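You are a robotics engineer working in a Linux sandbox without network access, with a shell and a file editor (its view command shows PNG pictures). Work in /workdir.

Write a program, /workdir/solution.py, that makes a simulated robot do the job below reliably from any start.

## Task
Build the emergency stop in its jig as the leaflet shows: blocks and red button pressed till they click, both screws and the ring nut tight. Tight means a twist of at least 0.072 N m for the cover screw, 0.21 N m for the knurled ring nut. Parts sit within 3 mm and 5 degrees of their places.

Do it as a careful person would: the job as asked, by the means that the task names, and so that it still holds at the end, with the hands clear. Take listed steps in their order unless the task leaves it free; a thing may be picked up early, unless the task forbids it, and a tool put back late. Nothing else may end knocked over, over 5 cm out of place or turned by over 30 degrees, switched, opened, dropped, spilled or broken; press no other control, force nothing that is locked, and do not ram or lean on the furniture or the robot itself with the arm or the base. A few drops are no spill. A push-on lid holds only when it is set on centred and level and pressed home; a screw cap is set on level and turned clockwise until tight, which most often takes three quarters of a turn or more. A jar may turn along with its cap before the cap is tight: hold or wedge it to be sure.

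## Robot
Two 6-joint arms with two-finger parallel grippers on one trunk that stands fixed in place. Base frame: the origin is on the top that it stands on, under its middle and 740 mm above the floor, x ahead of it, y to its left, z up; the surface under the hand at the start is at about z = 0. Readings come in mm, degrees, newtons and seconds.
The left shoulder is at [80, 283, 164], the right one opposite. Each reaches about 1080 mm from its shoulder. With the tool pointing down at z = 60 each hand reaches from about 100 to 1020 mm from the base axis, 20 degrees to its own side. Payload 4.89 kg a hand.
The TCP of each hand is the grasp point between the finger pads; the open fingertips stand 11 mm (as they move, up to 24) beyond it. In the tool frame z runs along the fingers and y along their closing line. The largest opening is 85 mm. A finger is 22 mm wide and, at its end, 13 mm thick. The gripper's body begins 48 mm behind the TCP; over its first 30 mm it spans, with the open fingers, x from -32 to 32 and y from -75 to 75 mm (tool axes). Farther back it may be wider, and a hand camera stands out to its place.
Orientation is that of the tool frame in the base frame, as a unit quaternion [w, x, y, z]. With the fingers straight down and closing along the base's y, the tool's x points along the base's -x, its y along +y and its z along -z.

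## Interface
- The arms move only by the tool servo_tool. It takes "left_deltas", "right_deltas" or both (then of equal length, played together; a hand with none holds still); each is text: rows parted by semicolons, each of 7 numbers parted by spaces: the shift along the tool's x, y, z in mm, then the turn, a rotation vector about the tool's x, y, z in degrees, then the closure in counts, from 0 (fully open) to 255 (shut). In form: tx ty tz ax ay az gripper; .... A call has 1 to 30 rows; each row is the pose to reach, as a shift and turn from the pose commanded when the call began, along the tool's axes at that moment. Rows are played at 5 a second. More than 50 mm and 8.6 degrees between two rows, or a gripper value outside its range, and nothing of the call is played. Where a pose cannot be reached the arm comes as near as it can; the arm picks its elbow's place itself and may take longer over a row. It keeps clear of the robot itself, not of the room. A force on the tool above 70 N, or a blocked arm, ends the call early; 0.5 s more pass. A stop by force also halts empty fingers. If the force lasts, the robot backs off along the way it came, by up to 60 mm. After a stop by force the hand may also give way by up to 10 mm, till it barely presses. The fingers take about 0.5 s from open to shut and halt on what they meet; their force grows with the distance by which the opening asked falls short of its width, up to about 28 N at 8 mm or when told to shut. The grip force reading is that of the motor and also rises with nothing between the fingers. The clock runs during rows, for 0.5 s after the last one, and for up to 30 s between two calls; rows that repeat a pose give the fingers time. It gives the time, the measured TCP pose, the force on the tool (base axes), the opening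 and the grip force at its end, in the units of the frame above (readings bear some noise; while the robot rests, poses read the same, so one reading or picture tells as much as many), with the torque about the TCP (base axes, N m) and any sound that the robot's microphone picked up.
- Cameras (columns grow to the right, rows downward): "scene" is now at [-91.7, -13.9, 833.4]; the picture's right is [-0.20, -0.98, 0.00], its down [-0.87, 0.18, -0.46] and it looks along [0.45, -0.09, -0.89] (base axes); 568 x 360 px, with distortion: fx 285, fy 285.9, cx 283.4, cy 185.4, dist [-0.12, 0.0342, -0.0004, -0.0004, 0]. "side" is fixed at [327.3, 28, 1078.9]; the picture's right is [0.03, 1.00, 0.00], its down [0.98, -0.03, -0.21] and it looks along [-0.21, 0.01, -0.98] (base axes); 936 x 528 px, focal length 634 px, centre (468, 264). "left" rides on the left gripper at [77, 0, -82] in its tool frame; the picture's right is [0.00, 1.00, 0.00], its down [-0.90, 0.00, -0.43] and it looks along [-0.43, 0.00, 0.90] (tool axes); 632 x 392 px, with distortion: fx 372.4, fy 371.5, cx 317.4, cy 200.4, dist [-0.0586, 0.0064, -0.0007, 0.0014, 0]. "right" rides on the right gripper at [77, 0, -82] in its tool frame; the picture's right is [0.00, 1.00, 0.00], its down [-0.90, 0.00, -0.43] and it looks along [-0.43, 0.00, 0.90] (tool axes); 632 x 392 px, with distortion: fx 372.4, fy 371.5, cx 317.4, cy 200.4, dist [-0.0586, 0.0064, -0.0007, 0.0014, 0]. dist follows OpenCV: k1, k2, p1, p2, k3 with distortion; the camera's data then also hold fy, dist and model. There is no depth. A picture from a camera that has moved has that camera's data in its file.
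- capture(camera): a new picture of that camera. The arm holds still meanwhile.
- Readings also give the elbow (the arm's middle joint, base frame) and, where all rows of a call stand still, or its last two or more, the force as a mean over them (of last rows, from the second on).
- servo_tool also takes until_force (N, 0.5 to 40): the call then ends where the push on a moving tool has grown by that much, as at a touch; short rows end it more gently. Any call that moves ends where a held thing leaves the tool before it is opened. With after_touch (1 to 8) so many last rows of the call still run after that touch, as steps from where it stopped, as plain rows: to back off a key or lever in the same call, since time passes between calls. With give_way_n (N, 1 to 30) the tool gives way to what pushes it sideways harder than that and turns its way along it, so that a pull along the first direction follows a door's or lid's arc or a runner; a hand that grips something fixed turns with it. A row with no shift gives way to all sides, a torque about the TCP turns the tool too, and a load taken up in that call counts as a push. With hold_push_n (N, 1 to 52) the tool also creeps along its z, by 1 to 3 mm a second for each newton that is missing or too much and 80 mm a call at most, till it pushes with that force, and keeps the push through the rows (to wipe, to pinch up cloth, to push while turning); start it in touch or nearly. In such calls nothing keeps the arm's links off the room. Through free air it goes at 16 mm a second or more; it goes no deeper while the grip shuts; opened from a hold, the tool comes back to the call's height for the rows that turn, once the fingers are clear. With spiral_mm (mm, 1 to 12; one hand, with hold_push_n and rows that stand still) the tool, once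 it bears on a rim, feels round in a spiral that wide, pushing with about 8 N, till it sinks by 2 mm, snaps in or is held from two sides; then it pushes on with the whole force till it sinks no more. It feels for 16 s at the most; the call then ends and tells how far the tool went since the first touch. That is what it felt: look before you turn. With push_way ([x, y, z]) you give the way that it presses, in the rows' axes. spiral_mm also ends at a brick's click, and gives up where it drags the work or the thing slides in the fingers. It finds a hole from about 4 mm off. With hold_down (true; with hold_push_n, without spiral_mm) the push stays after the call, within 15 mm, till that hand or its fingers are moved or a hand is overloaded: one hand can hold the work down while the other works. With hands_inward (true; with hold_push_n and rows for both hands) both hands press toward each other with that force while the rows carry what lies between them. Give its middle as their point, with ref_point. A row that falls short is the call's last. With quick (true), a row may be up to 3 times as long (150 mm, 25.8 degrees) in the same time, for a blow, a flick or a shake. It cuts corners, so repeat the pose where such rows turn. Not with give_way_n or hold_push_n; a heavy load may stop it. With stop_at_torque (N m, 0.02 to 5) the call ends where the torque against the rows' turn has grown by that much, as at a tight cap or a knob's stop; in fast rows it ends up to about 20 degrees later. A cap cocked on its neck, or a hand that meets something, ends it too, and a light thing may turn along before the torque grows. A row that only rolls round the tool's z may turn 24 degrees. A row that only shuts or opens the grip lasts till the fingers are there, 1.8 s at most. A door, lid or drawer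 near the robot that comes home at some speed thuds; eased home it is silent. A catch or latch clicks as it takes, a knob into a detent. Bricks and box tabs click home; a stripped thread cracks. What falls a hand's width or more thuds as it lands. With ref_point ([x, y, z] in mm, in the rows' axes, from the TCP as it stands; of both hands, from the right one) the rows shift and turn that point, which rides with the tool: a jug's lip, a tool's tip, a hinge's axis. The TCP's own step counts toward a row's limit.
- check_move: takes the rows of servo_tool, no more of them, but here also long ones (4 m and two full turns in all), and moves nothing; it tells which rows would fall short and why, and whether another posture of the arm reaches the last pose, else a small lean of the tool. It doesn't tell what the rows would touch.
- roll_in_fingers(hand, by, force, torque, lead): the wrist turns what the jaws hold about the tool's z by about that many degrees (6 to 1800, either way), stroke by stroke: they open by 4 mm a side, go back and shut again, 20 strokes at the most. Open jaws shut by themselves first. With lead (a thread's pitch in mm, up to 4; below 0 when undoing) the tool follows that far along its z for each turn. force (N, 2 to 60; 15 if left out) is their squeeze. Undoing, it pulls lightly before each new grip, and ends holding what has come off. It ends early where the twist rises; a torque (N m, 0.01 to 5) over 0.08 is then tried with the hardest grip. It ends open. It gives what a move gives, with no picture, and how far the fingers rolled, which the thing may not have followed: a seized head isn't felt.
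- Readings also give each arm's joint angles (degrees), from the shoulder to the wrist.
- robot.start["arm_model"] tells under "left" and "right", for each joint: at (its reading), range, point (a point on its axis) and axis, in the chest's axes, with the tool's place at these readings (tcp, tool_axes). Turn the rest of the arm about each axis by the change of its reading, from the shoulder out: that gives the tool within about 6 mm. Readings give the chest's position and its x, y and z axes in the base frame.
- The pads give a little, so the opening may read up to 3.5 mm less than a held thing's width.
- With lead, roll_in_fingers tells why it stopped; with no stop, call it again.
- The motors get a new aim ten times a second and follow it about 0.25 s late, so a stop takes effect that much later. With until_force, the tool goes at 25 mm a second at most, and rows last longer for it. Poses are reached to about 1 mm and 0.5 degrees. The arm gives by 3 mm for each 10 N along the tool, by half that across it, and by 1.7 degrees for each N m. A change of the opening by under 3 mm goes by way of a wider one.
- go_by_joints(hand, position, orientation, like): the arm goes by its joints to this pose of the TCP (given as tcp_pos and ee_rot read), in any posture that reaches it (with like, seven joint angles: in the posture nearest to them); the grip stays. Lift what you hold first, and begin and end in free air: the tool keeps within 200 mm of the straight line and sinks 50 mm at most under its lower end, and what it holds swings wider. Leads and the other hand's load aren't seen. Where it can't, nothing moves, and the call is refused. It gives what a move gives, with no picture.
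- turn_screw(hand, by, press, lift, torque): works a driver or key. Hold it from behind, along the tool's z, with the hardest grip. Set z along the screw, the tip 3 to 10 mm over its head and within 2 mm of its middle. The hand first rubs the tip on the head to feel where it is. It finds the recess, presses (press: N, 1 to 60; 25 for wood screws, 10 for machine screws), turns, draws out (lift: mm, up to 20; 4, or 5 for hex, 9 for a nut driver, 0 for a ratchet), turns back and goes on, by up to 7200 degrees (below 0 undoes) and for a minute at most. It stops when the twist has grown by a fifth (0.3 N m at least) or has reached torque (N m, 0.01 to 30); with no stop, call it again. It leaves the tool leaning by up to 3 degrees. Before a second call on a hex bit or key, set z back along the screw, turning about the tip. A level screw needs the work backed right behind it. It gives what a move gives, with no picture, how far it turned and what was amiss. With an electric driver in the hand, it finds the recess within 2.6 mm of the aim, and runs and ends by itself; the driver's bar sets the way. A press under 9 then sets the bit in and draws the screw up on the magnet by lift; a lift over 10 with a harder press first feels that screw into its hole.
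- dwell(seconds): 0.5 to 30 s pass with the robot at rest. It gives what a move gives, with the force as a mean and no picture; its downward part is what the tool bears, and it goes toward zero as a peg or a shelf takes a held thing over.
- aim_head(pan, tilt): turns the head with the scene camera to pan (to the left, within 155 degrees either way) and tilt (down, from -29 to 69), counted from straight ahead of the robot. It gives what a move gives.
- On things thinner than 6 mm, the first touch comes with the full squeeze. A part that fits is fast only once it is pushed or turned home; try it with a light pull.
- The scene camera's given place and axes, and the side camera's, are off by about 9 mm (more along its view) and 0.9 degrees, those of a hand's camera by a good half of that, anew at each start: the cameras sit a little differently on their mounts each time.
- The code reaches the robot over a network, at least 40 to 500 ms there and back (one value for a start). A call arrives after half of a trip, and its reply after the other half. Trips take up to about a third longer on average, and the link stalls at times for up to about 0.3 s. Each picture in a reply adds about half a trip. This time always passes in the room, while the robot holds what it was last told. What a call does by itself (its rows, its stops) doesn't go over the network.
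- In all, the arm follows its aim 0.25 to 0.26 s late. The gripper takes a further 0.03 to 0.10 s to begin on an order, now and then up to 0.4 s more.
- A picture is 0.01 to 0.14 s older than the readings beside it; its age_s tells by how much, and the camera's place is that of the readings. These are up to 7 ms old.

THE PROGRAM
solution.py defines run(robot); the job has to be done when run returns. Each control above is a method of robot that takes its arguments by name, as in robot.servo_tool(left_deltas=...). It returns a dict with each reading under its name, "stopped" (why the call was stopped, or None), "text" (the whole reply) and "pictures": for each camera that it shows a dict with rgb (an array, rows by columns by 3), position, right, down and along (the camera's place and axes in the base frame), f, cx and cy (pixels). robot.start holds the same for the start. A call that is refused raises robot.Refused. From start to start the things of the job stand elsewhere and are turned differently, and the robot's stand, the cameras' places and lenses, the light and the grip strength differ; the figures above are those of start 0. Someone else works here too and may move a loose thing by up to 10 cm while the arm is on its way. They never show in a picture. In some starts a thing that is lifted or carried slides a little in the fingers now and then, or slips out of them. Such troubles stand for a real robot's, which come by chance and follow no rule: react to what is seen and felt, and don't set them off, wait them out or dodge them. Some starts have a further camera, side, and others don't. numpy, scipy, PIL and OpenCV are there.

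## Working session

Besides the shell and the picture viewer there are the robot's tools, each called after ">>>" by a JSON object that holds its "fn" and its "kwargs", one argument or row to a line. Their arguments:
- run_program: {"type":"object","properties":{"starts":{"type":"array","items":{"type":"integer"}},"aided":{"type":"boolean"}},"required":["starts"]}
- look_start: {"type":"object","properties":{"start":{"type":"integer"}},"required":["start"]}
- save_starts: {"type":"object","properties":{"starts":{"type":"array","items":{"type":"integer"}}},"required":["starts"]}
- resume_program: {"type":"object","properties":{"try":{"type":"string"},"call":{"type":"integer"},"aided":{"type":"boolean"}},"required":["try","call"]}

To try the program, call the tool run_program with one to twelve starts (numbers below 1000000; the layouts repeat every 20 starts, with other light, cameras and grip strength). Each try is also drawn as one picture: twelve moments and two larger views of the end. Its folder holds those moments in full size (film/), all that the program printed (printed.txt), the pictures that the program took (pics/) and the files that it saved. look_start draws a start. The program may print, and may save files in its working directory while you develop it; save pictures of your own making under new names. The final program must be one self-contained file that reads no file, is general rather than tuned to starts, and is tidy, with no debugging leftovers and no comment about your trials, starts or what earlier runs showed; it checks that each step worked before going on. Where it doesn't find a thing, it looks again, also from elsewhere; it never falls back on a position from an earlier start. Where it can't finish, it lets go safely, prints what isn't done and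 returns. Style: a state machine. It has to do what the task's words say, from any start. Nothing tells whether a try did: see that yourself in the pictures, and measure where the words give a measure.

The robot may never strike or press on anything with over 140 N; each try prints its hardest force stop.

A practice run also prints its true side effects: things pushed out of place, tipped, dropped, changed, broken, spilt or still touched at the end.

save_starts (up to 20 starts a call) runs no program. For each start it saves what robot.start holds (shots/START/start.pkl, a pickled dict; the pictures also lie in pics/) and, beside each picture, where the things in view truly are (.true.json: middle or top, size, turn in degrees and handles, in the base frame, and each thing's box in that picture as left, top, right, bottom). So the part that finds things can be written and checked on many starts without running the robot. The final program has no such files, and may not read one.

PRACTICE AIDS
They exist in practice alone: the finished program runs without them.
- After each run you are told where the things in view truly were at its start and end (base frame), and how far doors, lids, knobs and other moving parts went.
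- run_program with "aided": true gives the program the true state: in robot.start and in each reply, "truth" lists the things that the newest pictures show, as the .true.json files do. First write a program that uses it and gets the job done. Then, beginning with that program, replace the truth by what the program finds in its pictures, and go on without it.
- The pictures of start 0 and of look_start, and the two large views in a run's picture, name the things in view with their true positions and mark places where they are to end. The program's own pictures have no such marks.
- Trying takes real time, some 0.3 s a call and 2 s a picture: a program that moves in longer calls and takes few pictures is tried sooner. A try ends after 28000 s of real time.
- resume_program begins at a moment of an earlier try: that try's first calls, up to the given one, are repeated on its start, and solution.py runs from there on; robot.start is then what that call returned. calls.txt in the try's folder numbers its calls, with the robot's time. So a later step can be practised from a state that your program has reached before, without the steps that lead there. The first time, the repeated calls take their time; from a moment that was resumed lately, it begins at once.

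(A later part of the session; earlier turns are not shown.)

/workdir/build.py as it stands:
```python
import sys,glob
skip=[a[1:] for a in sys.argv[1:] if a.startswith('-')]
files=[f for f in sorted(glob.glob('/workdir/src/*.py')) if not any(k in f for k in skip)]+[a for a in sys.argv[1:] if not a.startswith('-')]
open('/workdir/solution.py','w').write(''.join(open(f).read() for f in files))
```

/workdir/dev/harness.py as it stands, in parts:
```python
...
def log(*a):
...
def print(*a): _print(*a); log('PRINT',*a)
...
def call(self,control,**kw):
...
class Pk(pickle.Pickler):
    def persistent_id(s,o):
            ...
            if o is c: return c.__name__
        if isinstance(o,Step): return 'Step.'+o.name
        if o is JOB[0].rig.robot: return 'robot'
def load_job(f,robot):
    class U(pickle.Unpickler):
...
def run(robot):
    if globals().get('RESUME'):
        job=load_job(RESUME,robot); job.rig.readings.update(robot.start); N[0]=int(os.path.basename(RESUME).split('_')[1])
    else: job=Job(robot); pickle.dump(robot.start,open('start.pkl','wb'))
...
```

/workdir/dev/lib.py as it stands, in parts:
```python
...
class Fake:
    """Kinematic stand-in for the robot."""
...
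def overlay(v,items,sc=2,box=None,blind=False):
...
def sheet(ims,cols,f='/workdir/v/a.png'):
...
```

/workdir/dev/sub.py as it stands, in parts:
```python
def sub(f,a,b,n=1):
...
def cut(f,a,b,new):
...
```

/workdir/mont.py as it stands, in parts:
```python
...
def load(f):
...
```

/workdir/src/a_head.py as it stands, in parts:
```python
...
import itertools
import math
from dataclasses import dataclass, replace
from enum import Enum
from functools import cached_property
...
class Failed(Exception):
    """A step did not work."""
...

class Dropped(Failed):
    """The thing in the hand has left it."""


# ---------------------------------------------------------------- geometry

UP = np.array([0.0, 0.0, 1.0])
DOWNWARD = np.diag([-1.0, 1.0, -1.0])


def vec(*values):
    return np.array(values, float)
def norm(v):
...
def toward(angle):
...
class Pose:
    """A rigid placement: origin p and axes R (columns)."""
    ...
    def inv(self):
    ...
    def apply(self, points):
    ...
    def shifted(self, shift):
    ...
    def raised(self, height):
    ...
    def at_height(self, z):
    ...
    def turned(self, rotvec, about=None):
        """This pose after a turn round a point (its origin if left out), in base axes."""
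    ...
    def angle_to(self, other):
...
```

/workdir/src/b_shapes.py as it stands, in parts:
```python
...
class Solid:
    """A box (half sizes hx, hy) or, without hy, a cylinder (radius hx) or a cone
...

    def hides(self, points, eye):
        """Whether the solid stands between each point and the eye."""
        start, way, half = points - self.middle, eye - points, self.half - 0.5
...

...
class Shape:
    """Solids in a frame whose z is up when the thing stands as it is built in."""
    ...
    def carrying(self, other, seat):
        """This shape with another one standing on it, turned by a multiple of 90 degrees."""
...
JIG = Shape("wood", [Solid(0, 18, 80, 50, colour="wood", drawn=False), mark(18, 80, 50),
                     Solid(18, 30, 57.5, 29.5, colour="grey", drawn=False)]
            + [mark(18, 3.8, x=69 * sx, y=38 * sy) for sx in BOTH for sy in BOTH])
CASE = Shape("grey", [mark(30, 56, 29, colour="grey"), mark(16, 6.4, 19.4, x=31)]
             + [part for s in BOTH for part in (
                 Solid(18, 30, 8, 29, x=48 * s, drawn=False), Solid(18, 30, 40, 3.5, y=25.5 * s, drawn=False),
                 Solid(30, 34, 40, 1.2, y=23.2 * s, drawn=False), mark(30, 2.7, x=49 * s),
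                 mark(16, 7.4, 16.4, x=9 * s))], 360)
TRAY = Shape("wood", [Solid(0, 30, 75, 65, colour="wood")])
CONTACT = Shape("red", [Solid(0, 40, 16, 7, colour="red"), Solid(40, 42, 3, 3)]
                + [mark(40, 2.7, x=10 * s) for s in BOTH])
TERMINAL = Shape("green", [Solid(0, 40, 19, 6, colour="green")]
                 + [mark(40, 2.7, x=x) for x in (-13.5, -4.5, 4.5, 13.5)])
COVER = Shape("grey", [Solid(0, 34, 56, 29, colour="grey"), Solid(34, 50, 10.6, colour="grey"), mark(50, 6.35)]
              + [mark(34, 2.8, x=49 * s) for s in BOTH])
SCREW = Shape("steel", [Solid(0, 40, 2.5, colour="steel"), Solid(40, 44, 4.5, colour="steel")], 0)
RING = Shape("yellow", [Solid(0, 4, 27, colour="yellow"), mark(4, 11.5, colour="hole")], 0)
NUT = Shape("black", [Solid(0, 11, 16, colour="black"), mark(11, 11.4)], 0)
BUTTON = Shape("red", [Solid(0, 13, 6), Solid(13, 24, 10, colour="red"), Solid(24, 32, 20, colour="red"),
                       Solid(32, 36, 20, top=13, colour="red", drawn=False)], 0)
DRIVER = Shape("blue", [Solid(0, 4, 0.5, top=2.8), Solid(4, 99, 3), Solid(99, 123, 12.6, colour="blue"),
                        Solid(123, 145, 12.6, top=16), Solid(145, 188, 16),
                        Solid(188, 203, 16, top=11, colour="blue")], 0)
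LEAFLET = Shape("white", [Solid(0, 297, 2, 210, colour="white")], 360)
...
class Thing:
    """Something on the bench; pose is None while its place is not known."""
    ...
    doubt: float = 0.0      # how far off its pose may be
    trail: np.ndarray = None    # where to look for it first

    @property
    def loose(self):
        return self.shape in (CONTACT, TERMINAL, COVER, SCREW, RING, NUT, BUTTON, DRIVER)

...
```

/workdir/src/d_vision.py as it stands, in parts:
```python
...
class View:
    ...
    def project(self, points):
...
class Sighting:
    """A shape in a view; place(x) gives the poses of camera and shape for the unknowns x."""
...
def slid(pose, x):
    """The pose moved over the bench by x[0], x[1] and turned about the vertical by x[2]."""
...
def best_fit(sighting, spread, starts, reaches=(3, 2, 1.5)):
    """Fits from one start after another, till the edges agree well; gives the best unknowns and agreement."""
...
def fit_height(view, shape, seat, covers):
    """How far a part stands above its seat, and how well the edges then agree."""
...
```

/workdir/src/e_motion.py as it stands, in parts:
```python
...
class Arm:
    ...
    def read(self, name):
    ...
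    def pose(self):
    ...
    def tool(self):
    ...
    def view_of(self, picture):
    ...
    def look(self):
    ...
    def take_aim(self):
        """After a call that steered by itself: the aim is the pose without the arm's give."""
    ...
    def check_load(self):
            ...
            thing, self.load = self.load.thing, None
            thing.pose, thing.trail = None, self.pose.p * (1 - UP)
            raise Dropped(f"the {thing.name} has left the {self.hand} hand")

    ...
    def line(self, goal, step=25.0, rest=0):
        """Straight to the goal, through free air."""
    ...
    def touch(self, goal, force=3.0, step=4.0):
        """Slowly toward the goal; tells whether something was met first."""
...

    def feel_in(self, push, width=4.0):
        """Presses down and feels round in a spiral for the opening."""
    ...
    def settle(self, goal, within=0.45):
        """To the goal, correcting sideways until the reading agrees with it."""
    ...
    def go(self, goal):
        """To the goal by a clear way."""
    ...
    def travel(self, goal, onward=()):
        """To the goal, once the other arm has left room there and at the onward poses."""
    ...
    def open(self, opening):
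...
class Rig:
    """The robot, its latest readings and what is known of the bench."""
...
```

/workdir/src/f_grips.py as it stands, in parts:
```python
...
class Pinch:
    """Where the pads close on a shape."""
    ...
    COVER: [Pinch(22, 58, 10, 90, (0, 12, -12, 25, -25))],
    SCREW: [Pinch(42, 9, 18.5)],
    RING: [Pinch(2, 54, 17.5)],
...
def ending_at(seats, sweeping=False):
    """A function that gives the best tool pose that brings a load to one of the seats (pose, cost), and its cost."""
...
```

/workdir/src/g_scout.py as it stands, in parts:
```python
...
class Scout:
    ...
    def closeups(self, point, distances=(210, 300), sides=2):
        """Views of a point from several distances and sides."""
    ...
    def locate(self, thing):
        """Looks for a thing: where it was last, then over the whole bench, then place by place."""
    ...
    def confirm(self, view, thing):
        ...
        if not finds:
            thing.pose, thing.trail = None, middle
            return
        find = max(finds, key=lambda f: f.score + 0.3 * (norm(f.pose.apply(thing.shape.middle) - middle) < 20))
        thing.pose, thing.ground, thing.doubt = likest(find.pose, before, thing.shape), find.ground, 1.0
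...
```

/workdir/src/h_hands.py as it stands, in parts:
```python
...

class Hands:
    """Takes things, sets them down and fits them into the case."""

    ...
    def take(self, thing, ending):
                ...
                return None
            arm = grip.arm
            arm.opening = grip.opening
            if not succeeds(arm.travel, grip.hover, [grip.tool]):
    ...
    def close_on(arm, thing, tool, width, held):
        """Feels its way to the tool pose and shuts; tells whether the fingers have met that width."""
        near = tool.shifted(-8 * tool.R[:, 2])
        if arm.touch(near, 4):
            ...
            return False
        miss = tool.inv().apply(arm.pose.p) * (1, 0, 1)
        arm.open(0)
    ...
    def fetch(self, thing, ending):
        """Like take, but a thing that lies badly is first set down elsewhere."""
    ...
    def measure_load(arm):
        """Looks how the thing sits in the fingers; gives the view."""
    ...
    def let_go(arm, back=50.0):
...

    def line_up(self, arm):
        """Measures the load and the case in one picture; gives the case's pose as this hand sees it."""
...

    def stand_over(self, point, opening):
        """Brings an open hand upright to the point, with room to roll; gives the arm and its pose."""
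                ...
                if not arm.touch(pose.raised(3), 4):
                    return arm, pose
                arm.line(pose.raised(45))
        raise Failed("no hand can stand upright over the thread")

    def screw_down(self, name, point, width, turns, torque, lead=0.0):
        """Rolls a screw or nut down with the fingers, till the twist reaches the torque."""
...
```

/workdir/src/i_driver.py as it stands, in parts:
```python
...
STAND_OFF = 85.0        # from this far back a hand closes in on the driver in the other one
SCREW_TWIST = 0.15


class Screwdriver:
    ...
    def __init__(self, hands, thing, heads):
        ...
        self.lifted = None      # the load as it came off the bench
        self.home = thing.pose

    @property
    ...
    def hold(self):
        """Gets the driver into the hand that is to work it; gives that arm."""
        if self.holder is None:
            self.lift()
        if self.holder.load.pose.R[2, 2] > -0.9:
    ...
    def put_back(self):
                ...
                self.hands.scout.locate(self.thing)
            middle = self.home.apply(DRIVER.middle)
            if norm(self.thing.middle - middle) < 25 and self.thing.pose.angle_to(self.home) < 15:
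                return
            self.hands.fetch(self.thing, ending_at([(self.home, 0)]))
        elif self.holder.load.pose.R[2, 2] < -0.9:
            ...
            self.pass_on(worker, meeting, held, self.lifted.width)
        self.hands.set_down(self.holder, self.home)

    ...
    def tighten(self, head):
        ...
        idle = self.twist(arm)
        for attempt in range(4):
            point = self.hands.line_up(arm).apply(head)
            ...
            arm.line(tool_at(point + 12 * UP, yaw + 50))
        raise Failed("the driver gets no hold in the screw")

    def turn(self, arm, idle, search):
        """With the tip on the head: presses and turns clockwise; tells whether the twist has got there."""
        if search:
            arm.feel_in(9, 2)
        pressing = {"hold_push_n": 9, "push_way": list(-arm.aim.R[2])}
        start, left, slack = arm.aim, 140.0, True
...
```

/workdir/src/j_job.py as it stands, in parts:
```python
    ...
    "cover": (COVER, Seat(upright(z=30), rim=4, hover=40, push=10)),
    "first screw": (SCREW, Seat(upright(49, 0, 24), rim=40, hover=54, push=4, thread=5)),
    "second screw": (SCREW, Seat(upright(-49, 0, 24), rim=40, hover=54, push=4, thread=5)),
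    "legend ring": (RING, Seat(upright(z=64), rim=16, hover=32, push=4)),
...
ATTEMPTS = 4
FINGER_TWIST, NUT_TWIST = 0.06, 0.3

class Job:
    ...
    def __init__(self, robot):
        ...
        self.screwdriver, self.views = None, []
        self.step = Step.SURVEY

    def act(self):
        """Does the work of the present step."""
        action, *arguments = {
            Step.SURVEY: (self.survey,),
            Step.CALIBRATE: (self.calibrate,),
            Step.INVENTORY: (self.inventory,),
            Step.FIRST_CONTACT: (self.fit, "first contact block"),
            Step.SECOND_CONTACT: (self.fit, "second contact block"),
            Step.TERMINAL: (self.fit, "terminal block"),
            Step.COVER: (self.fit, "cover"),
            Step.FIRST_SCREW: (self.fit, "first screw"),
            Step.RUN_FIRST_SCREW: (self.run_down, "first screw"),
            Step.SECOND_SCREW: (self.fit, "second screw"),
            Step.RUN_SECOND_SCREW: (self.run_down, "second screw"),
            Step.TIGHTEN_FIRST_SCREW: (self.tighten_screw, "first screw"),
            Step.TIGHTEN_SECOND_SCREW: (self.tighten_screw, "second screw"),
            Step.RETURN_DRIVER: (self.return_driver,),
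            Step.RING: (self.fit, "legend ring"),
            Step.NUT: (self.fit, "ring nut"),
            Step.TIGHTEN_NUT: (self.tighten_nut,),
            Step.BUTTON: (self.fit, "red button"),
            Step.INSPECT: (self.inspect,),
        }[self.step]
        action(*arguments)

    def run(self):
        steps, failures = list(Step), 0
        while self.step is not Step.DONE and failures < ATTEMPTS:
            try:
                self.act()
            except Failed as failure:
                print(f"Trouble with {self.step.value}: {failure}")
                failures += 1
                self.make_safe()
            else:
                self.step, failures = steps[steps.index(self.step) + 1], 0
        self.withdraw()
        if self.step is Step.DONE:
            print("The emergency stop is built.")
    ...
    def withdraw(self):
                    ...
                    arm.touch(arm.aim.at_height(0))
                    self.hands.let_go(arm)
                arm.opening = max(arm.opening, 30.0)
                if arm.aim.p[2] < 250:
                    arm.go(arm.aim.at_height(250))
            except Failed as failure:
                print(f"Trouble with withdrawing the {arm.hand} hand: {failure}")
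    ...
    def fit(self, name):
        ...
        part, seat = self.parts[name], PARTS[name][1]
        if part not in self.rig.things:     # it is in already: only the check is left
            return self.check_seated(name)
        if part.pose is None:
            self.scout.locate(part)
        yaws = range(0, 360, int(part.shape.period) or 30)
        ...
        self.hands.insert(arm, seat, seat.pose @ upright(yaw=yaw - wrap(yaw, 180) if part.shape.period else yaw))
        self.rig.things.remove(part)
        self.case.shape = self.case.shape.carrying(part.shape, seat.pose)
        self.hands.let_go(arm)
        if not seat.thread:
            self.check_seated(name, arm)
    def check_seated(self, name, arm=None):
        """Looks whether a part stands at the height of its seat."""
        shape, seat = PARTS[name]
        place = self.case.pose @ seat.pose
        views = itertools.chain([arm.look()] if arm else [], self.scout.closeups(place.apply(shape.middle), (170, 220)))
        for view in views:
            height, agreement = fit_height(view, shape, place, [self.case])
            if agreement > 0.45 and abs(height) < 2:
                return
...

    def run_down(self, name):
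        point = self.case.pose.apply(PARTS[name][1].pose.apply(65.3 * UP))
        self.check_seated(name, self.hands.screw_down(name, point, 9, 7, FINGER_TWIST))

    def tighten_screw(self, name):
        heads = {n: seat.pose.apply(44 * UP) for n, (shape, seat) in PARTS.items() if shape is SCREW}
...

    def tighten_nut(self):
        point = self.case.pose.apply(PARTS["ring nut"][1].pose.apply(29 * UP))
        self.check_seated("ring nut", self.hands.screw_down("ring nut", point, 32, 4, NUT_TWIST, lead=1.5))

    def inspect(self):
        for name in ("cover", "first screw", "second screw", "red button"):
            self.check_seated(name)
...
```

```bash
cd /workdir && ls runs/014_start6 runs/020_start6 | head -40; for r in 012 013 014 020; do echo "=== $r"; cut -c1-300 runs/${r}_start6/log.txt | tail -16; done
```

```text
runs/014_start6:
calls.txt
film
film.png
log.txt
pics
printed.txt
solution.py

runs/020_start6:
calls.txt
film
film.png
k0.pkl
k1.pkl
k2.pkl
k3.pkl
log.txt
pics
printed.txt
solution.py
=== 012
[([130.0, 99.0, 51.0], 90.0, 0)] [([130.0, 50.0, 55.0], -90.0, 0)]
fine [0.22]
 t 252.6 [130.4, 99.1, 92.3] yaw 179.8 tilt [0.  0.1] F [0.0, 0.7, -0.1] T [0.01, 0.01, -0.03] w 17.8 gf 0.0 
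fingers rolled: 720.0 | strokes: 5
['stopped', 'text', 't', 'chest position', 'chest axes', 'head pan, tilt', 'fingers rolled', 'strokes', 'truth', 'pictures']
 t 292.1 [130.3, 99.5, 90.3] yaw 0.2 tilt [-0.2 -0.3] F [0.0, 0.3, 0.8] T [0.03, -0.06, -0.04] w 14.7 gf 0.0 fingers rolled: 720.0 | strokes: 5
[([130.0, 99.0, 49.0], 91.0, 0)] [([130.0, 51.0, 55.0], -90.0, 0)]
 t 339.3 [130.2, 99.3, 88.2] yaw 0.2 tilt [-0.6 -0.5] F [0.1, 0.4, 0.5] T [0.01, 0.01, -0.02] w 14.7 gf 0.1 fingers rolled: 720.0 | strokes: 5
[([130.0, 99.0, 48.0], 91.0, 0)] [([130.0, 51.0, 55.0], -90.0, 0)]
 t 386.9 [129.7, 99.2, 88.1] yaw -0.1 tilt [-0.9 -0.6] F [0.8, 0.0, -0.5] T [0.02, 0.0, -0.02] w 14.7 gf 0.0 fingers rolled: 720.0 | strokes: 5
[([130.0, 99.0, 46.0], 93.0, 0)] [([129.0, 50.0, 55.0], -90.0, 0)]
 t 400.1 [129.8, 99.9, 88.7] yaw -44.4 tilt [-0.8 -0.5] F [-0.1, -0.7, 0.6] T [0.02, 0.0, -0.02] w 15.4 gf 0.1 fingers rolled: 29.0 | strokes: 2 | stopped: the twist at the wrist rose to the torque asked for
[([130.0, 99.0, 46.0], 78.0, 0)] [([130.0, 49.0, 55.0], -91.0, 0)]
=== 013
20 -3.0 89.0 [0.0, 0.0, 0.04] [-0.4, -0.3, 0.2] 8.7 74.0 -90.0 
21 -6.0 89.0 [0.01, 0.02, 0.01] [-0.2, 0.4, -0.2] 8.7 74.0 -90.0 
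22 -8.9 89.0 [-0.02, 0.0, 0.01] [-0.3, 0.2, -0.1] 8.7 73.0 -90.0 
23 -12.0 89.4 [0.03, 0.01, 0.0] [-0.2, -0.7, 0.6] 8.7 73.0 -90.0 
24 -14.9 89.0 [0.01, 0.03, 0.03] [0.4, -0.1, -0.6] 8.7 73.0 -91.0 
25 -17.9 89.0 [0.02, 0.04, 0.0] [0.2, 0.8, -1.0] 8.7 73.0 -90.0 
26 -21.0 89.1 [0.01, 0.01, -0.01] [-0.1, 0.2, -0.2] 8.7 73.0 -90.0 
27 -24.1 88.8 [0.0, -0.01, 0.01] [-0.1, 0.6, 0.0] 8.7 73.0 -91.0 
28 -27.0 88.8 [0.02, 0.02, 0.01] [0.7, 0.3, -0.4] 8.7 73.0 -91.0 
29 -29.9 88.8 [-0.03, 0.02, 0.01] [0.3, 0.3, -0.2] 8.7 72.0 -91.0 
30 -32.9 89.4 [0.04, -0.04, -0.01] [-0.7, 0.4, 0.1] 8.7 72.0 -91.0 
31 -35.9 88.7 [0.01, -0.06, -0.05] [-0.2, 0.6, -0.3] 8.7 72.0 -91.0 
32 -39.0 88.8 [-0.01, -0.04, -0.02] [-0.3, 0.1, -0.2] 8.7 73.0 -90.0 
33 -42.1 88.8 [0.02, 0.02, 0.0] [-0.7, -0.2, 0.3] 8.7 73.0 -90.0 
34 -44.9 88.7 [0.02, -0.01, 0.04] [0.2, -0.4, 0.5] 8.7 73.0 -90.0 
35 -48.2 89.0 [0.03, 0.05, 0.08] [-0.1, -0.5, 0.0] 8.7 72.0 -90.0 
=== 014
fine [0.78, 0.78, 0.3]
 t 392.5 [130.1, 98.9, 88.9] yaw 150.2 tilt [0.3 0.2] F [-0.6, 0.7, -1.5] T [-0.04, -0.02, 0.0] w 16.2 gf 0.1 
roll 0.06 t 403.2 [130.3, 99.1, 88.7] yaw 140.1 tilt [-0.1 -0.2] F [0.6, 0.5, -0.2] T [-0.01, -0.01, 0.01] w 14.9 gf 0.1 fingers rolled: 2.0 | strokes: 2 | stopped: the twist at the wrist rose to the torque asked for
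[([130.0, 99.0, 46.0], 80.0, 0)] [([130.0, 49.0, 55.0], -90.0, 0)]
roll 0.09 t 416.6 [130.4, 99.2, 88.5] yaw 132.9 tilt [ 0.1 -0.2] F [0.3, 1.3, -0.4] T [-0.01, 0.02, -0.01] w 14.8 gf 0.2 fingers rolled: 11.0 | strokes: 2 | stopped: the twist at the wrist rose to the torque asked for
[([130.0, 99.0, 46.0], 77.0, 0)] [([130.0, 50.0, 55.0], -91.0, 0)]
roll 0.12 t 427.0 [130.7, 99.5, 88.8] yaw 60.3 tilt [ 0.1 -0.1] F [0.5, 0.5, 0.6] T [0.02, 0.0, -0.02] w 14.5 gf 0.0 fingers rolled: 90.0 | strokes: 2
[([130.0, 99.0, 46.0], 75.0, 0)] [([130.0, 50.0, 55.0], -91.0, 0)]
roll 0.15 t 457.7 [130.7, 99.5, 89.6] yaw 55.0 tilt [-0.1 -0.1] F [-1.0, -0.6, 0.3] T [0.01, 0.01, -0.01] w 12.4 gf 0.1 fingers rolled: 90.0 | strokes: 3
[([130.0, 99.0, 46.0], 75.0, 0)] [([130.0, 50.0, 55.0], -90.0, 0)]
roll 0.2 t 482.4 [129.5, 98.2, 92.0] yaw 134.1 tilt [-0.1  0. ] F [0.0, 0.3, -0.2] T [0.0, 0.0, 0.04] w 0.0 gf 25.3 fingers rolled: 11.0 | strokes: 1 | stopped: the grip shut on nothing
[] [([130.0, 49.0, 55.0], -90.0, 0)]
[{'name': 'cross screwdriver', 'centre': [253.0, -224.0, 15.0], 'size': [204.0, 34.0, 31.0], 'yaw': -110.0, 'tilt': 0, 'foot_top_z': [0.0, 31.0], 'handles': [[272.0, -171.0, 15.0]]}]
=== 020
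turn 0.05 t 517.6 [124.5, 95.3, 248.4] yaw -101.0 tilt [ 1.  -4.8] F [-0.4, 0.0, 0.4] T [0.04, 0.03, -0.03] w 33.5 gf 30.8 turned: 67.0 | stopped: the twist has grown
{'stopped': 'the twist has grown', 't': 517.6, 'head pan, tilt': [8.9, 69.6], 'turned': 67.0}
[([127.0, 92.0, 167.0], -49.0, 89)] [([130.0, 99.0, 46.0], 87.0, 0)] [([130.0, 99.0, 46.0], 87.0, 0)]
turn 0.08 t 581.0 [125.3, 97.0, 247.6] yaw 8.1 tilt [5.5 2.2] F [0.2, 0.3, 0.5] T [-0.06, -0.02, -0.01] w 33.5 gf 29.9 turned: 0.0 | stopped: the bit has found no recess
{'stopped': 'the bit has found no recess', 't': 581.0, 'head pan, tilt': [8.9, 69.6], 'turned': 0.0}
[([127.0, 99.0, 166.0], 64.0, 89)] [([130.0, 99.0, 46.0], 87.0, 0)] [([130.0, 99.0, 46.0], 87.0, 0)]
turn 0.12 t 644.5 [128.1, 97.8, 244.7] yaw -52.3 tilt [ 4.3 -3.8] F [-0.1, -0.5, -1.2] T [0.01, 0.0, 0.01] w 32.8 gf 29.1 turned: 0.0 | stopped: the bit has found no recess
{'stopped': 'the bit has found no recess', 't': 644.5, 'head pan, tilt': [8.9, 69.6], 'turned': 0.0}
[([130.0, 98.0, 163.0], 52.0, 90)] [([130.0, 98.0, 46.0], 87.0, 0), ([90.0, -190.0, 27.0], 90.0, 0)] [([130.0, 98.0, 46.0], 87.0, 0), ([90.0, -190.0, 27.0], 90.0, 0)]
turn 0.16 t 655.6 [128.1, 98.1, 236.7] yaw -75.1 tilt [ 2.4 -5. ] F [-0.1, -0.4, -1.7] T [0.02, 0.0, -0.02] w 32.8 gf 29.0 turned: 0.0 | stopped: the bit has slid off the head
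{'stopped': 'the bit has slid off the head', 't': 655.6, 'head pan, tilt': [8.9, 69.6], 'turned': 0.0}
[([130.0, 98.0, 155.0], 45.0, 91)] [([130.0, 99.0, 46.0], 87.0, 0)] [([130.0, 99.0, 46.0], 87.0, 0)]
```

```bash
cd /workdir && export OMP_NUM_THREADS=1 OPENBLAS_NUM_THREADS=1 && cat >> dev/lib.py <<'EOF'
def run_view(f):
    """A saved picture as a View with its own mount; also its load."""
    o=pickle.load(open(f,'rb')); d=os.path.dirname(f)
    if d not in RIGS: RIGS[d]=Rig(Fake(pickle.load(open(d+'/start.pkl','rb'))),[])
    rig=RIGS[d]; rig.readings.update(o['readings']); a=rig.arms[o['hand']]; a.opening=0; a.mount=Pose(*o['mount'])
    v=a.view_of(o['picture']); v.truth=o.get('truth'); v.load=o['load'] and (o['load'][0],Pose(*o['load'][1:])); return v
RIGS={}
EOF
cat > dev/t_scr.py <<'EOF'
exec(open('/workdir/dev/lib.py').read())
ims=[]
for d in sorted(glob.glob('/workdir/runs/03[34]_start*')):
    for f in sorted(glob.glob(d+'/p*.pkl')):
        o=pickle.load(open(f,'rb'))
        if o['load'] and o['load'][0].endswith(' screw'):
            v=run_view(f); pose=v.load[1]
            def held(x): return pose.turned(x[3:], vec(0, 0, 15)).shifted(x[:3])
            s=Sighting(v,SCREW,lambda x:(v.arm.mount,held(x)))
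            x,a=best_fit(s,(0.7,0.3,0.7,0.5,1,0.5),[np.zeros(6)])
            print(f[-20:],pose.p,x,round(a,2),v.arm.mount.p)
            im=overlay(v,[(SCREW,v.tool@pose)],sc=4)
            u=int(v.project(v.tool.apply([[0,0,40]]))[0,0]*4); w=int(v.project(v.tool.apply([[0,0,40]]))[0,1]*4)
            ims.append(im[w-230:w+230,u-120:u+120])
sheet(ims,6)
EOF
python3 dev/t_scr.py
```

```text
/034_start0/p029.pkl [-0.78  0.   60.8 ] [-0.17  0.25 -0.07 -0.92 -0.04 -0.01] 0.63 [ 77.98  -0.22 -83.24]
/034_start0/p030.pkl [-3.27  1.13 62.02] [ 0.41  0.33  0.46  0.13 -1.26 -0.02] 0.25 [ 77.98  -0.22 -83.24]
/034_start2/p029.pkl [ 0.07  0.   60.3 ] [-0.22  0.02  0.58  0.2  -2.02  0.  ] 0.85 [ 85.13   3.13 -89.15]
/034_start2/p032.pkl [-0.29  0.   61.  ] [-0.49  0.03 -0.06 -0.38 -0.48 -0.  ] 0.82 [ 85.13   3.13 -89.15]
/034_start6/p029.pkl [ 0.5  0.  59.4] [-0.01  0.02  0.64 -0.43 -1.69 -0.  ] 0.7 [ 77.07  -7.58 -79.63]
/034_start6/p034.pkl [ 2.2  0.  60.3] [-0.26  0.23  0.23  1.23 -1.25  0.03] 0.36 [ 72.45   2.94 -80.65]
```

View /workdir/v/a.png

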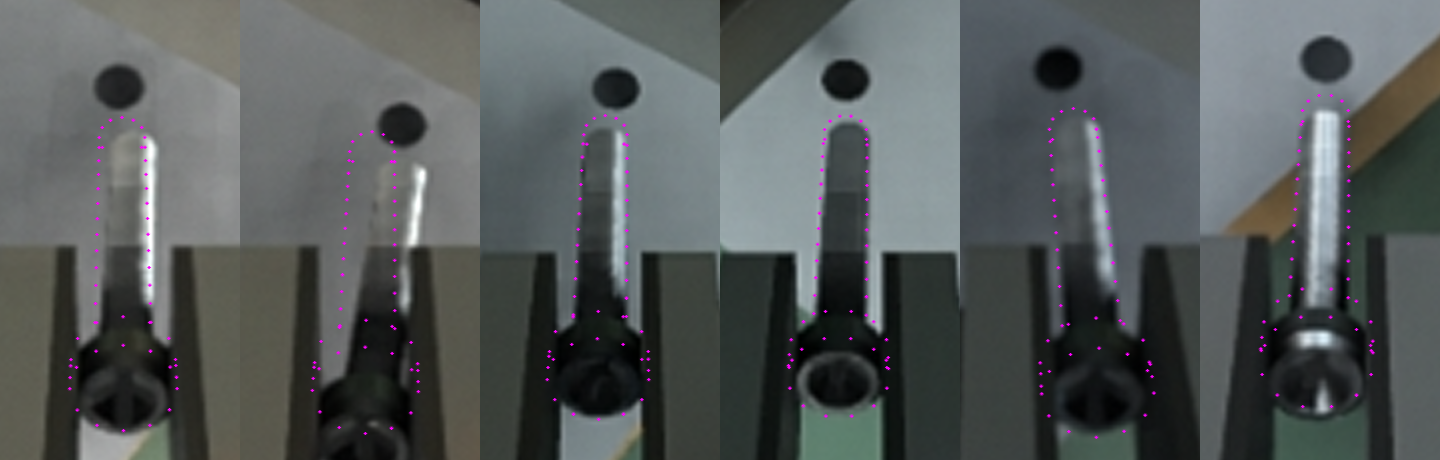

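```bash
cd /workdir && ls -la v pics | head -60; ls runs/002_start0/pics runs/003_start0/pics | head -40
```

```text
pics:
total 8
drwxr-xr-x 2 agent agent 4096 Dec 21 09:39 .
drwxr-xr-x 9 agent agent 4096 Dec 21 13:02 ..

v:
total 8296
drwxr-xr-x 2 agent agent    4096 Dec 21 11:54 .
drwxr-xr-x 9 agent agent    4096 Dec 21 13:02 ..
-rw-r--r-- 1 agent agent  634508 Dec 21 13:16 a.png
-rw-r--r-- 1 agent agent 7842362 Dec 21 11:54 col.pkl
-rw-r--r-- 1 agent agent    2494 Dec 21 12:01 p1.txt
-rw-r--r-- 1 agent agent    1866 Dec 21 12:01 p2.txt
runs/002_start0/pics:
000_left.json
000_left.png
000_right.json
000_right.png
000_scene.json
000_scene.png
000_side.json
000_side.png
004_right.json
004_right.png
007_right.json
007_right.png
009_right.json
009_right.png
011_right.json
011_right.png
013_right.json
013_right.png
016_right.json
016_right.png
019_right.json
019_right.png
023_right.json
023_right.png
026_right.json
026_right.png
030_right.json
030_right.png
034_right.json
034_right.png

runs/003_start0/pics:
000_left.json
000_left.png
000_right.json
000_right.png
000_scene.json
000_scene.png
000_side.json
```

```bash
cd /workdir && python3 - <<'EOF'
import cv2,glob,numpy as np
fs=[f for f in sorted(glob.glob('runs/002_start0/pics/*_right.png')+glob.glob('runs/003_start0/pics/*t.png')) if '/000_' not in f]
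print(len(fs))
ims=[cv2.putText(cv2.resize(cv2.imread(f),(253,157)),f[5:8]+f[-14:-4],(2,12),0,0.4,(0,255,255)) for f in fs][:24]
while len(ims)%6: ims.append(ims[0]*0)
cv2.imwrite('v/a.png',np.vstack([np.hstack(ims[i:i+6]) for i in range(0,len(ims),6)]))
EOF
```

```text
31
```

View /workdir/v/a.png

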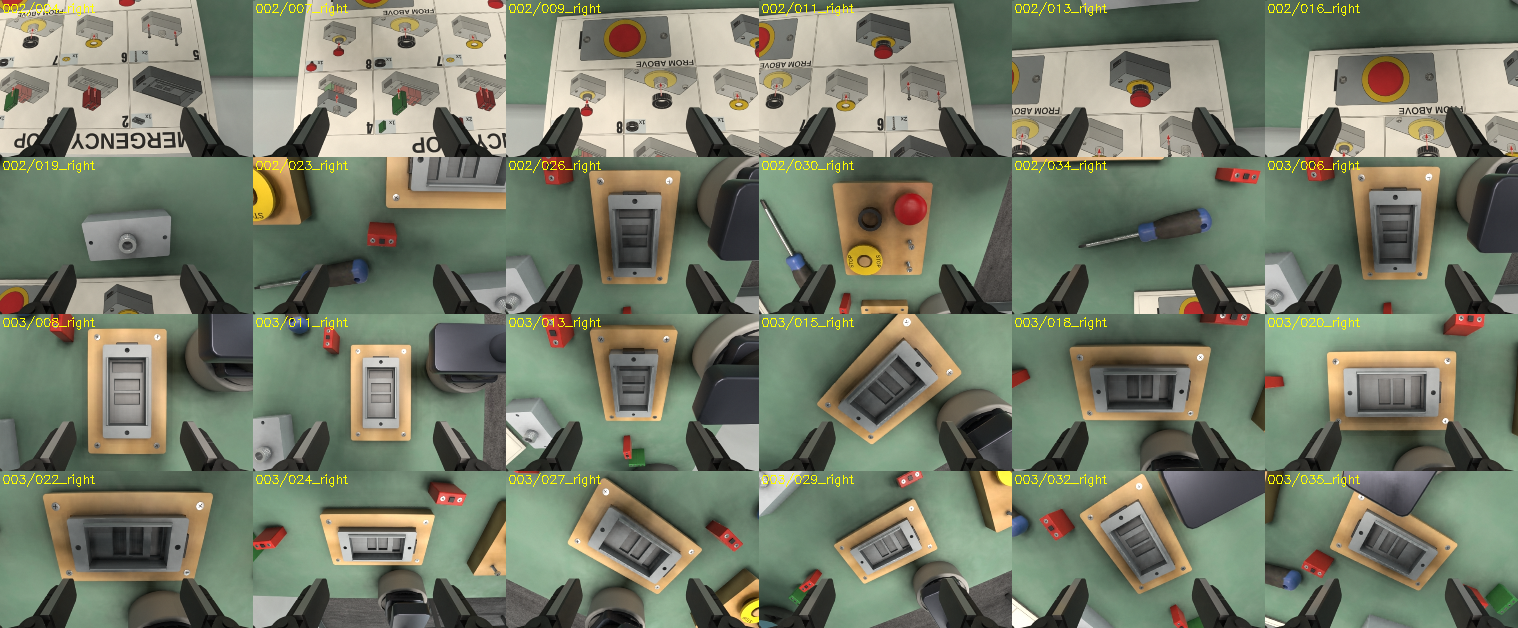

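```bash
cd /workdir && cat dev/sub.py && python3 - <<'EOF'
exec(open('/workdir/dev/sub.py').read())
sub('b','''SCREW = Shape("steel", [Solid(0, 40, 2.5, colour="steel"), Solid(40, 44, 4.5, colour="steel")], 0)''',
'''SCREW = Shape("steel", [Solid(0, 40, 1.9, top=2.5, colour="steel"), Solid(40, 44, 4.4, colour="steel")], 0)''')
sub('b','''    trail: np.ndarray = None    # where to look for it first
''','''    trail: np.ndarray = None    # where to look for it first
    home: Pose = None       # where it was first picked up
    fitted: bool = False
''')
sub('b','''        return self.shape in (CONTACT, TERMINAL, COVER, SCREW, RING, NUT, BUTTON, DRIVER)''',
'''        return not self.fitted and self.shape not in (JIG, CASE, TRAY, LEAFLET)''')
sub('f','SCREW: [Pinch(42, 9, 18.5)]','SCREW: [Pinch(42, 9, 13)]')
cut('e','    def feel_in(','    def go(','''    def settle(self, goal, within=0.8):
        """To the goal, correcting until the reading agrees with it."""
        if norm(self.aim.p - goal.p) > 1 or self.aim.angle_to(goal) > 0.5:
            self.line(goal, 10)
        for _ in range(6):
            error = self.pose.p - goal.p
            if norm(error) < within:
                break
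            self.line(self.aim.shifted(-0.6 * error))

''')
cut('h','        near = tool.shifted(-8','        miss = tool.inv()','''        if arm.touch(tool, 4):
            return False
        arm.settle(tool)
''')
sub('h','''        arm = grip.arm
        if self.close_on(''','''        arm, thing.home = grip.arm, thing.home or thing.pose
        if self.close_on(''')
sub('h','''class Hands:
''','''def scatter(count, pitch=0.6):
    """Level offsets that spread evenly round an aim, nearest first."""
    return [pitch * math.sqrt(k) * toward(137.5 * k) for k in range(count)]


class Hands:
''')
cut('h','    def line_up(','    def stand_over(','''    def assembly(self):
        """The shape of the case with what has been fitted to it."""
        shape = CASE
        for part in self.rig.things:
            if part.fitted:
                shape = shape.carrying(part.shape, self.case.pose.inv() @ part.pose)
        return shape

    def line_up(self, arm):
        """Measures the load and the case in one picture; gives the case's pose as this hand sees it."""
        view, load = self.measure_load(arm), arm.load
        held = Thing(load.thing.name, load.thing.shape, view.tool @ load.pose)
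        sighting = Sighting(view, self.assembly(), lambda x: (view.pose, slid(self.case.pose, x)), [held])
        x, agreement = best_fit(sighting, (0.4, 0.4, 0.3), [np.zeros(3)])
        return slid(self.case.pose, x) if agreement > 0.4 else self.case.pose

    def insert(self, arm, seat, place):
        """Lowers the load into its seat (place: the seat's pose, turned the way that the hand holds it).
        Where it bears on the rim, it is lifted and tried a little aside."""
        arm.travel((self.case.pose @ place @ arm.load.pose.inv()).raised(seat.hover))
        for _ in range(4):
            end = self.line_up(arm) @ place @ arm.load.pose.inv()
            arm.line(end.raised(seat.hover))
            clear = end.raised(seat.rim + 3)
            if arm.touch(clear):
                clear = clear.at_height(arm.aim.p[2] + 3)
            for offset in scatter(8):
                arm.line(arm.aim.at_height(clear.p[2]), 6)
                arm.line(clear.shifted(offset))
                if self.press_in(arm, seat, end.p[2] + seat.thread):
                    return
            arm.line(arm.aim.at_height(end.p[2] + seat.hover), 6)
        raise Failed(f"the {arm.load.thing.name} does not go into its place")

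    def press_in(self, arm, seat, bottom):
        """Presses the load straight down, harder once it is past the rim; tells whether it has got home."""
        clicks = self.rig.clicks
        for push in (seat.push, 2 * seat.push):
            arm.touch(arm.aim.at_height(bottom - 3 - 0.4 * push), push, 1.5)
            height = arm.pose.p[2] - bottom
            if self.rig.clicks > clicks if seat.clicks else height < 2.5:
                return True
            if height + seat.thread > seat.rim - 2.5:
                break
        return False

''')
cut('h','    def screw_down(','        return arm\n','''    def screw_down(self, part, point, width, pitch, turns, torque):
        """Rolls a screw or nut down with the fingers, by so many turns at the most;
        tells whether the twist has twice stopped them at the same place."""
        arm, pose = self.stand_over(point, width + 10)
        rolled, stops = 0.0, []
        while rolled < 360 * turns and len(stops) < 2:
            arm.settle(pose)
            reply = self.rig.call("roll_in_fingers", hand=arm.hand, by=360, force=15, torque=torque, lead=pitch)
            arm.take_aim()
            arm.open(width + 10)
            rolled += reply["fingers rolled"]
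            stops = stops[:reply["fingers rolled"] < 45] + [reply["stopped"]] * bool(reply["stopped"])
        arm.line(pose.raised(55))
        if stops and "nothing" in stops[-1]:
            raise Missing(part)
        return len(stops) == 2 and "twist" in stops[-1]
@@''')
sub('h','@@        return arm\n','')
sub('a','''class Dropped(Failed):
    """The thing in the hand has left it."""
''','''class Dropped(Failed):
    """The thing in the hand has left it."""


class Missing(Failed):
    """A part that was set into its place is not there."""

    def __init__(self, part):
        super().__init__(f"the {part.name} is not in its seat")
        self.part = part
''')
# driver
sub('i','        self.home = thing.pose\n','')
sub('i','''            middle = self.home.apply(DRIVER.middle)
            if norm(self.thing.middle - middle) < 25 and self.thing.pose.angle_to(self.home) < 15:
                return
            self.hands.fetch(self.thing, ending_at([(self.home, 0)]))''','''            if norm(self.thing.middle - home.apply(DRIVER.middle)) < 25 and self.thing.pose.angle_to(home) < 15:
                return
            self.hands.fetch(self.thing, ending_at([(home, 0)]))''')
sub('i','''        if self.holder is None:
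            if self.thing.pose is None:''','''        home = self.thing.home
        if self.holder is None:
            if self.thing.pose is None:''')
sub('i','self.hands.set_down(self.holder, self.home)','self.hands.set_down(self.holder, home)')
cut('i','        for attempt in range(4):','        raise Failed("the driver gets no hold','''        for offset in scatter(STROKES, 0.4):
            point = self.hands.line_up(arm).apply(head) + offset
            arm.line(tool_at(point + 12 * UP, yaw + 50))
            tight = arm.touch(arm.aim.raised(-20), 3, 1.5) and self.turn(arm, idle)
            arm.line(arm.aim.raised(20), 6)
            if tight:
                return
            arm.line(tool_at(point + 20 * UP, yaw + 50))
''')
sub('i','''    def turn(self, arm, idle, search):''','''    def turn(self, arm, idle):''')
sub('i','''        if search:
            arm.feel_in(9, 2)
''','')
sub('i','SCREW_TWIST = 0.15','SCREW_TWIST = 0.15\nSTROKES = 10')
# job
sub('j','push=4, thread=5)),\n    "second','push=3, thread=10)),\n    "second')
sub('j','push=4, thread=5)),\n    "legend','push=3, thread=10)),\n    "legend')
sub('j','FINGER_TWIST, NUT_TWIST = 0.06, 0.3','FINGER_TWIST, NUT_TWIST = 0.07, 0.32')
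cut('j','        if part not in self.rig.things:','        if part.pose is None:\n            self.scout.locate(part)','''        if part.fitted:
            return self.check_seated(name)
''')
sub('j','''        self.rig.things.remove(part)
        self.case.shape = self.case.shape.carrying(part.shape, seat.pose)
        self.hands.let_go(arm)
''','''        try:
            self.hands.let_go(arm)
        finally:
            part.pose, part.doubt, part.fitted = self.case.pose @ seat.pose, 0.0, True
''')
sub('j','''        shape, seat = PARTS[name]
        place = self.case.pose @ seat.pose
        views = itertools.chain([arm.look()] if arm else [], self.scout.closeups(place.apply(shape.middle), (170, 220)))
        for view in views:
            height, agreement = fit_height(view, shape, place, [self.case])
''','''        part = self.parts[name]
        covers = [self.case] + [t for t in self.parts.values() if t.fitted and t is not part]
        for view in itertools.chain([arm.look()] if arm else [], self.scout.closeups(part.middle, (170, 220))):
            height, agreement = fit_height(view, part.shape, part.pose, covers)
''')
cut('j','    def run_down(','    def tighten_screw(','''    def run_down(self, name):
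        screw = self.parts[name]
        self.hands.screw_down(screw, screw.pose.apply(66.5 * UP), 9, 0.8, 7, FINGER_TWIST)

''')
cut('j','    def tighten_nut(','    def inspect(','''    def tighten_nut(self):
        nut = self.parts["ring nut"]
        if not self.hands.screw_down(nut, nut.pose.apply(29 * UP), 32, 1.5, 6, NUT_TWIST):
            raise Failed("the ring nut does not get tight")

''')
sub('j','("cover", "first screw", "second screw", "red button")','("cover", "red button")')
EOF
sed -n '/def screw_down/,$p' src/h_hands.py; sed -i 's/^def load_job(f,robot):/def load_job(f,robot):/' dev/harness.py
cat >> dev/harness.py <<'EOF'
_press=Hands.press_in
def press_in(self,arm,seat,bottom):
    l=arm.load; goal=self.case.pose@seat.pose; e0=(arm.pose@l.pose).p-goal.p
    r=_press(self,arm,seat,bottom); e=(arm.pose@l.pose).p-goal.p
    log(f' TAP {l.thing.name} {r} from {e0} to {e} tool{arm.pose.R.T@(e*(1-UP))}')
    return r
Hands.press_in=press_in
EOF
python3 build.py dev/harness.py && python3 -c "import solution" && rm -f log.txt
```

```text
def sub(f,a,b,n=1):
    f='/workdir/src/'+[x for x in __import__('os').listdir('/workdir/src') if x.startswith(f)][0] if len(f)==1 else f
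    s=open(f).read(); assert s.count(a)>=1,(f,a); open(f,'w').write(s.replace(a,b) if n==0 else s.replace(a,b,n))
def cut(f,a,b,new):
    f='/workdir/src/'+[x for x in __import__('os').listdir('/workdir/src') if x.startswith(f)][0] if len(f)==1 else f
    s=open(f).read(); i=s.index(a); j=s.index(b,i) if b else len(s); open(f,'w').write(s[:i]+new+s[j:])
    def screw_down(self, part, point, width, pitch, turns, torque):
        """Rolls a screw or nut down with the fingers, by so many turns at the most;
        tells whether the twist has twice stopped them at the same place."""
        arm, pose = self.stand_over(point, width + 10)
        rolled, stops = 0.0, []
        while rolled < 360 * turns and len(stops) < 2:
            arm.settle(pose)
            reply = self.rig.call("roll_in_fingers", hand=arm.hand, by=360, force=15, torque=torque, lead=pitch)
            arm.take_aim()
            arm.open(width + 10)
            rolled += reply["fingers rolled"]
            stops = stops[:reply["fingers rolled"] < 45] + [reply["stopped"]] * bool(reply["stopped"])
        arm.line(pose.raised(55))
        if stops and "nothing" in stops[-1]:
            raise Missing(part)
        return len(stops) == 2 and "twist" in stops[-1]
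```

```bash
cd /workdir && python3 - <<'EOF'
exec(open('/workdir/dev/sub.py').read())
sub('b','''SCREW = Shape("steel", [Solid(0, 40, 1.9, top=2.5, colour="steel"), Solid(40, 44, 4.4, colour="steel")], 0)''',
'''SCREW = Shape("steel", [Solid(0, 1.2, 1.2, drawn=False), Solid(1.2, 40, 2.4, colour="steel"),
                        Solid(40, 44, 4.4, colour="steel")], 0)''')
cut('j','        self.step = Step.SURVEY\n','        self.withdraw()','''        self.step = Step.SURVEY
        self.actions = {
            Step.SURVEY: (self.survey,),
            Step.CALIBRATE: (self.calibrate,),
            Step.INVENTORY: (self.inventory,),
            Step.FIRST_CONTACT: (self.fit, "first contact block"),
            Step.SECOND_CONTACT: (self.fit, "second contact block"),
            Step.TERMINAL: (self.fit, "terminal block"),
            Step.COVER: (self.fit, "cover"),
            Step.FIRST_SCREW: (self.fit, "first screw"),
            Step.RUN_FIRST_SCREW: (self.run_down, "first screw"),
            Step.SECOND_SCREW: (self.fit, "second screw"),
            Step.RUN_SECOND_SCREW: (self.run_down, "second screw"),
            Step.TIGHTEN_FIRST_SCREW: (self.tighten_screw, "first screw"),
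            Step.TIGHTEN_SECOND_SCREW: (self.tighten_screw, "second screw"),
            Step.RETURN_DRIVER: (self.return_driver,),
            Step.RING: (self.fit, "legend ring"),
            Step.NUT: (self.fit, "ring nut"),
            Step.TIGHTEN_NUT: (self.tighten_nut,),
            Step.BUTTON: (self.fit, "red button"),
            Step.INSPECT: (self.inspect,),
        }

    def act(self):
        """Does the work of the present step."""
        action, *arguments = self.actions[self.step]
        action(*arguments)

    def run(self):
        steps, failures = list(Step), Counter()
        while self.step is not Step.DONE and failures[self.step] < ATTEMPTS:
            try:
                self.act()
            except Failed as failure:
                print(f"Trouble with {self.step.value}: {failure}")
                failures[self.step] += 1
                self.make_safe()
                if isinstance(failure, Missing):
                    failure.part.lose(failure.part.middle)
                    self.step = next(s for s, a in self.actions.items() if a == (self.fit, failure.part.name))
            else:
                self.step = steps[steps.index(self.step) + 1]
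''')
sub('a','import math\n','import math\nfrom collections import Counter\n')
sub('b','''    def hides(self, points, eye):
        back = self.pose.inv()''','''    def lose(self, trail):
        self.pose, self.trail, self.fitted = None, trail * (1 - UP), False

    def hides(self, points, eye):
        back = self.pose.inv()''')
sub('e','            thing.pose, thing.trail = None, self.pose.p * (1 - UP)\n','            thing.lose(self.pose.p)\n')
sub('g','''            thing.pose, thing.trail = None, middle
            return
''','''            return thing.lose(middle)
''')
EOF
python3 - <<'EOF'
s=open('/workdir/dev/harness.py').read()
s=s.replace("""        if isinstance(o,Step): return""","""        if isinstance(o,type(JOB[0].act)): return 'None'
        if isinstance(o,Step): return""")
s=s.replace("job=load_job(RESUME,robot); job.rig.readings.update(robot.start);","job=load_job(RESUME,robot); job.rig.readings.update(robot.start); job.actions={k:(getattr(job,a[0].__name__),*a[1:]) for k,a in Job(job.rig.start_robot).actions.items()};")
open('/workdir/dev/harness.py','w').write(s)
EOF
cd /workdir && python3 - <<'EOF'
s=open('/workdir/dev/harness.py').read()
s=s.replace("job.actions={k:(getattr(job,a[0].__name__),*a[1:]) for k,a in Job(job.rig.start_robot).actions.items()};","job.actions={k:(getattr(job,a[0]),*a[1:]) for k,a in job.actions.items()}; [a.take_aim() for a in job.rig.arms.values()];")
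s=s.replace("if isinstance(o,type(JOB[0].act)): return 'None'","if isinstance(o,type(JOB[0].act)): return repr(o.__name__)")
open('/workdir/dev/harness.py','w').write(s)
EOF
python3 build.py dev/harness.py && python3 -c "import solution" && rm -f log.txt
```

```text
(no output)
```

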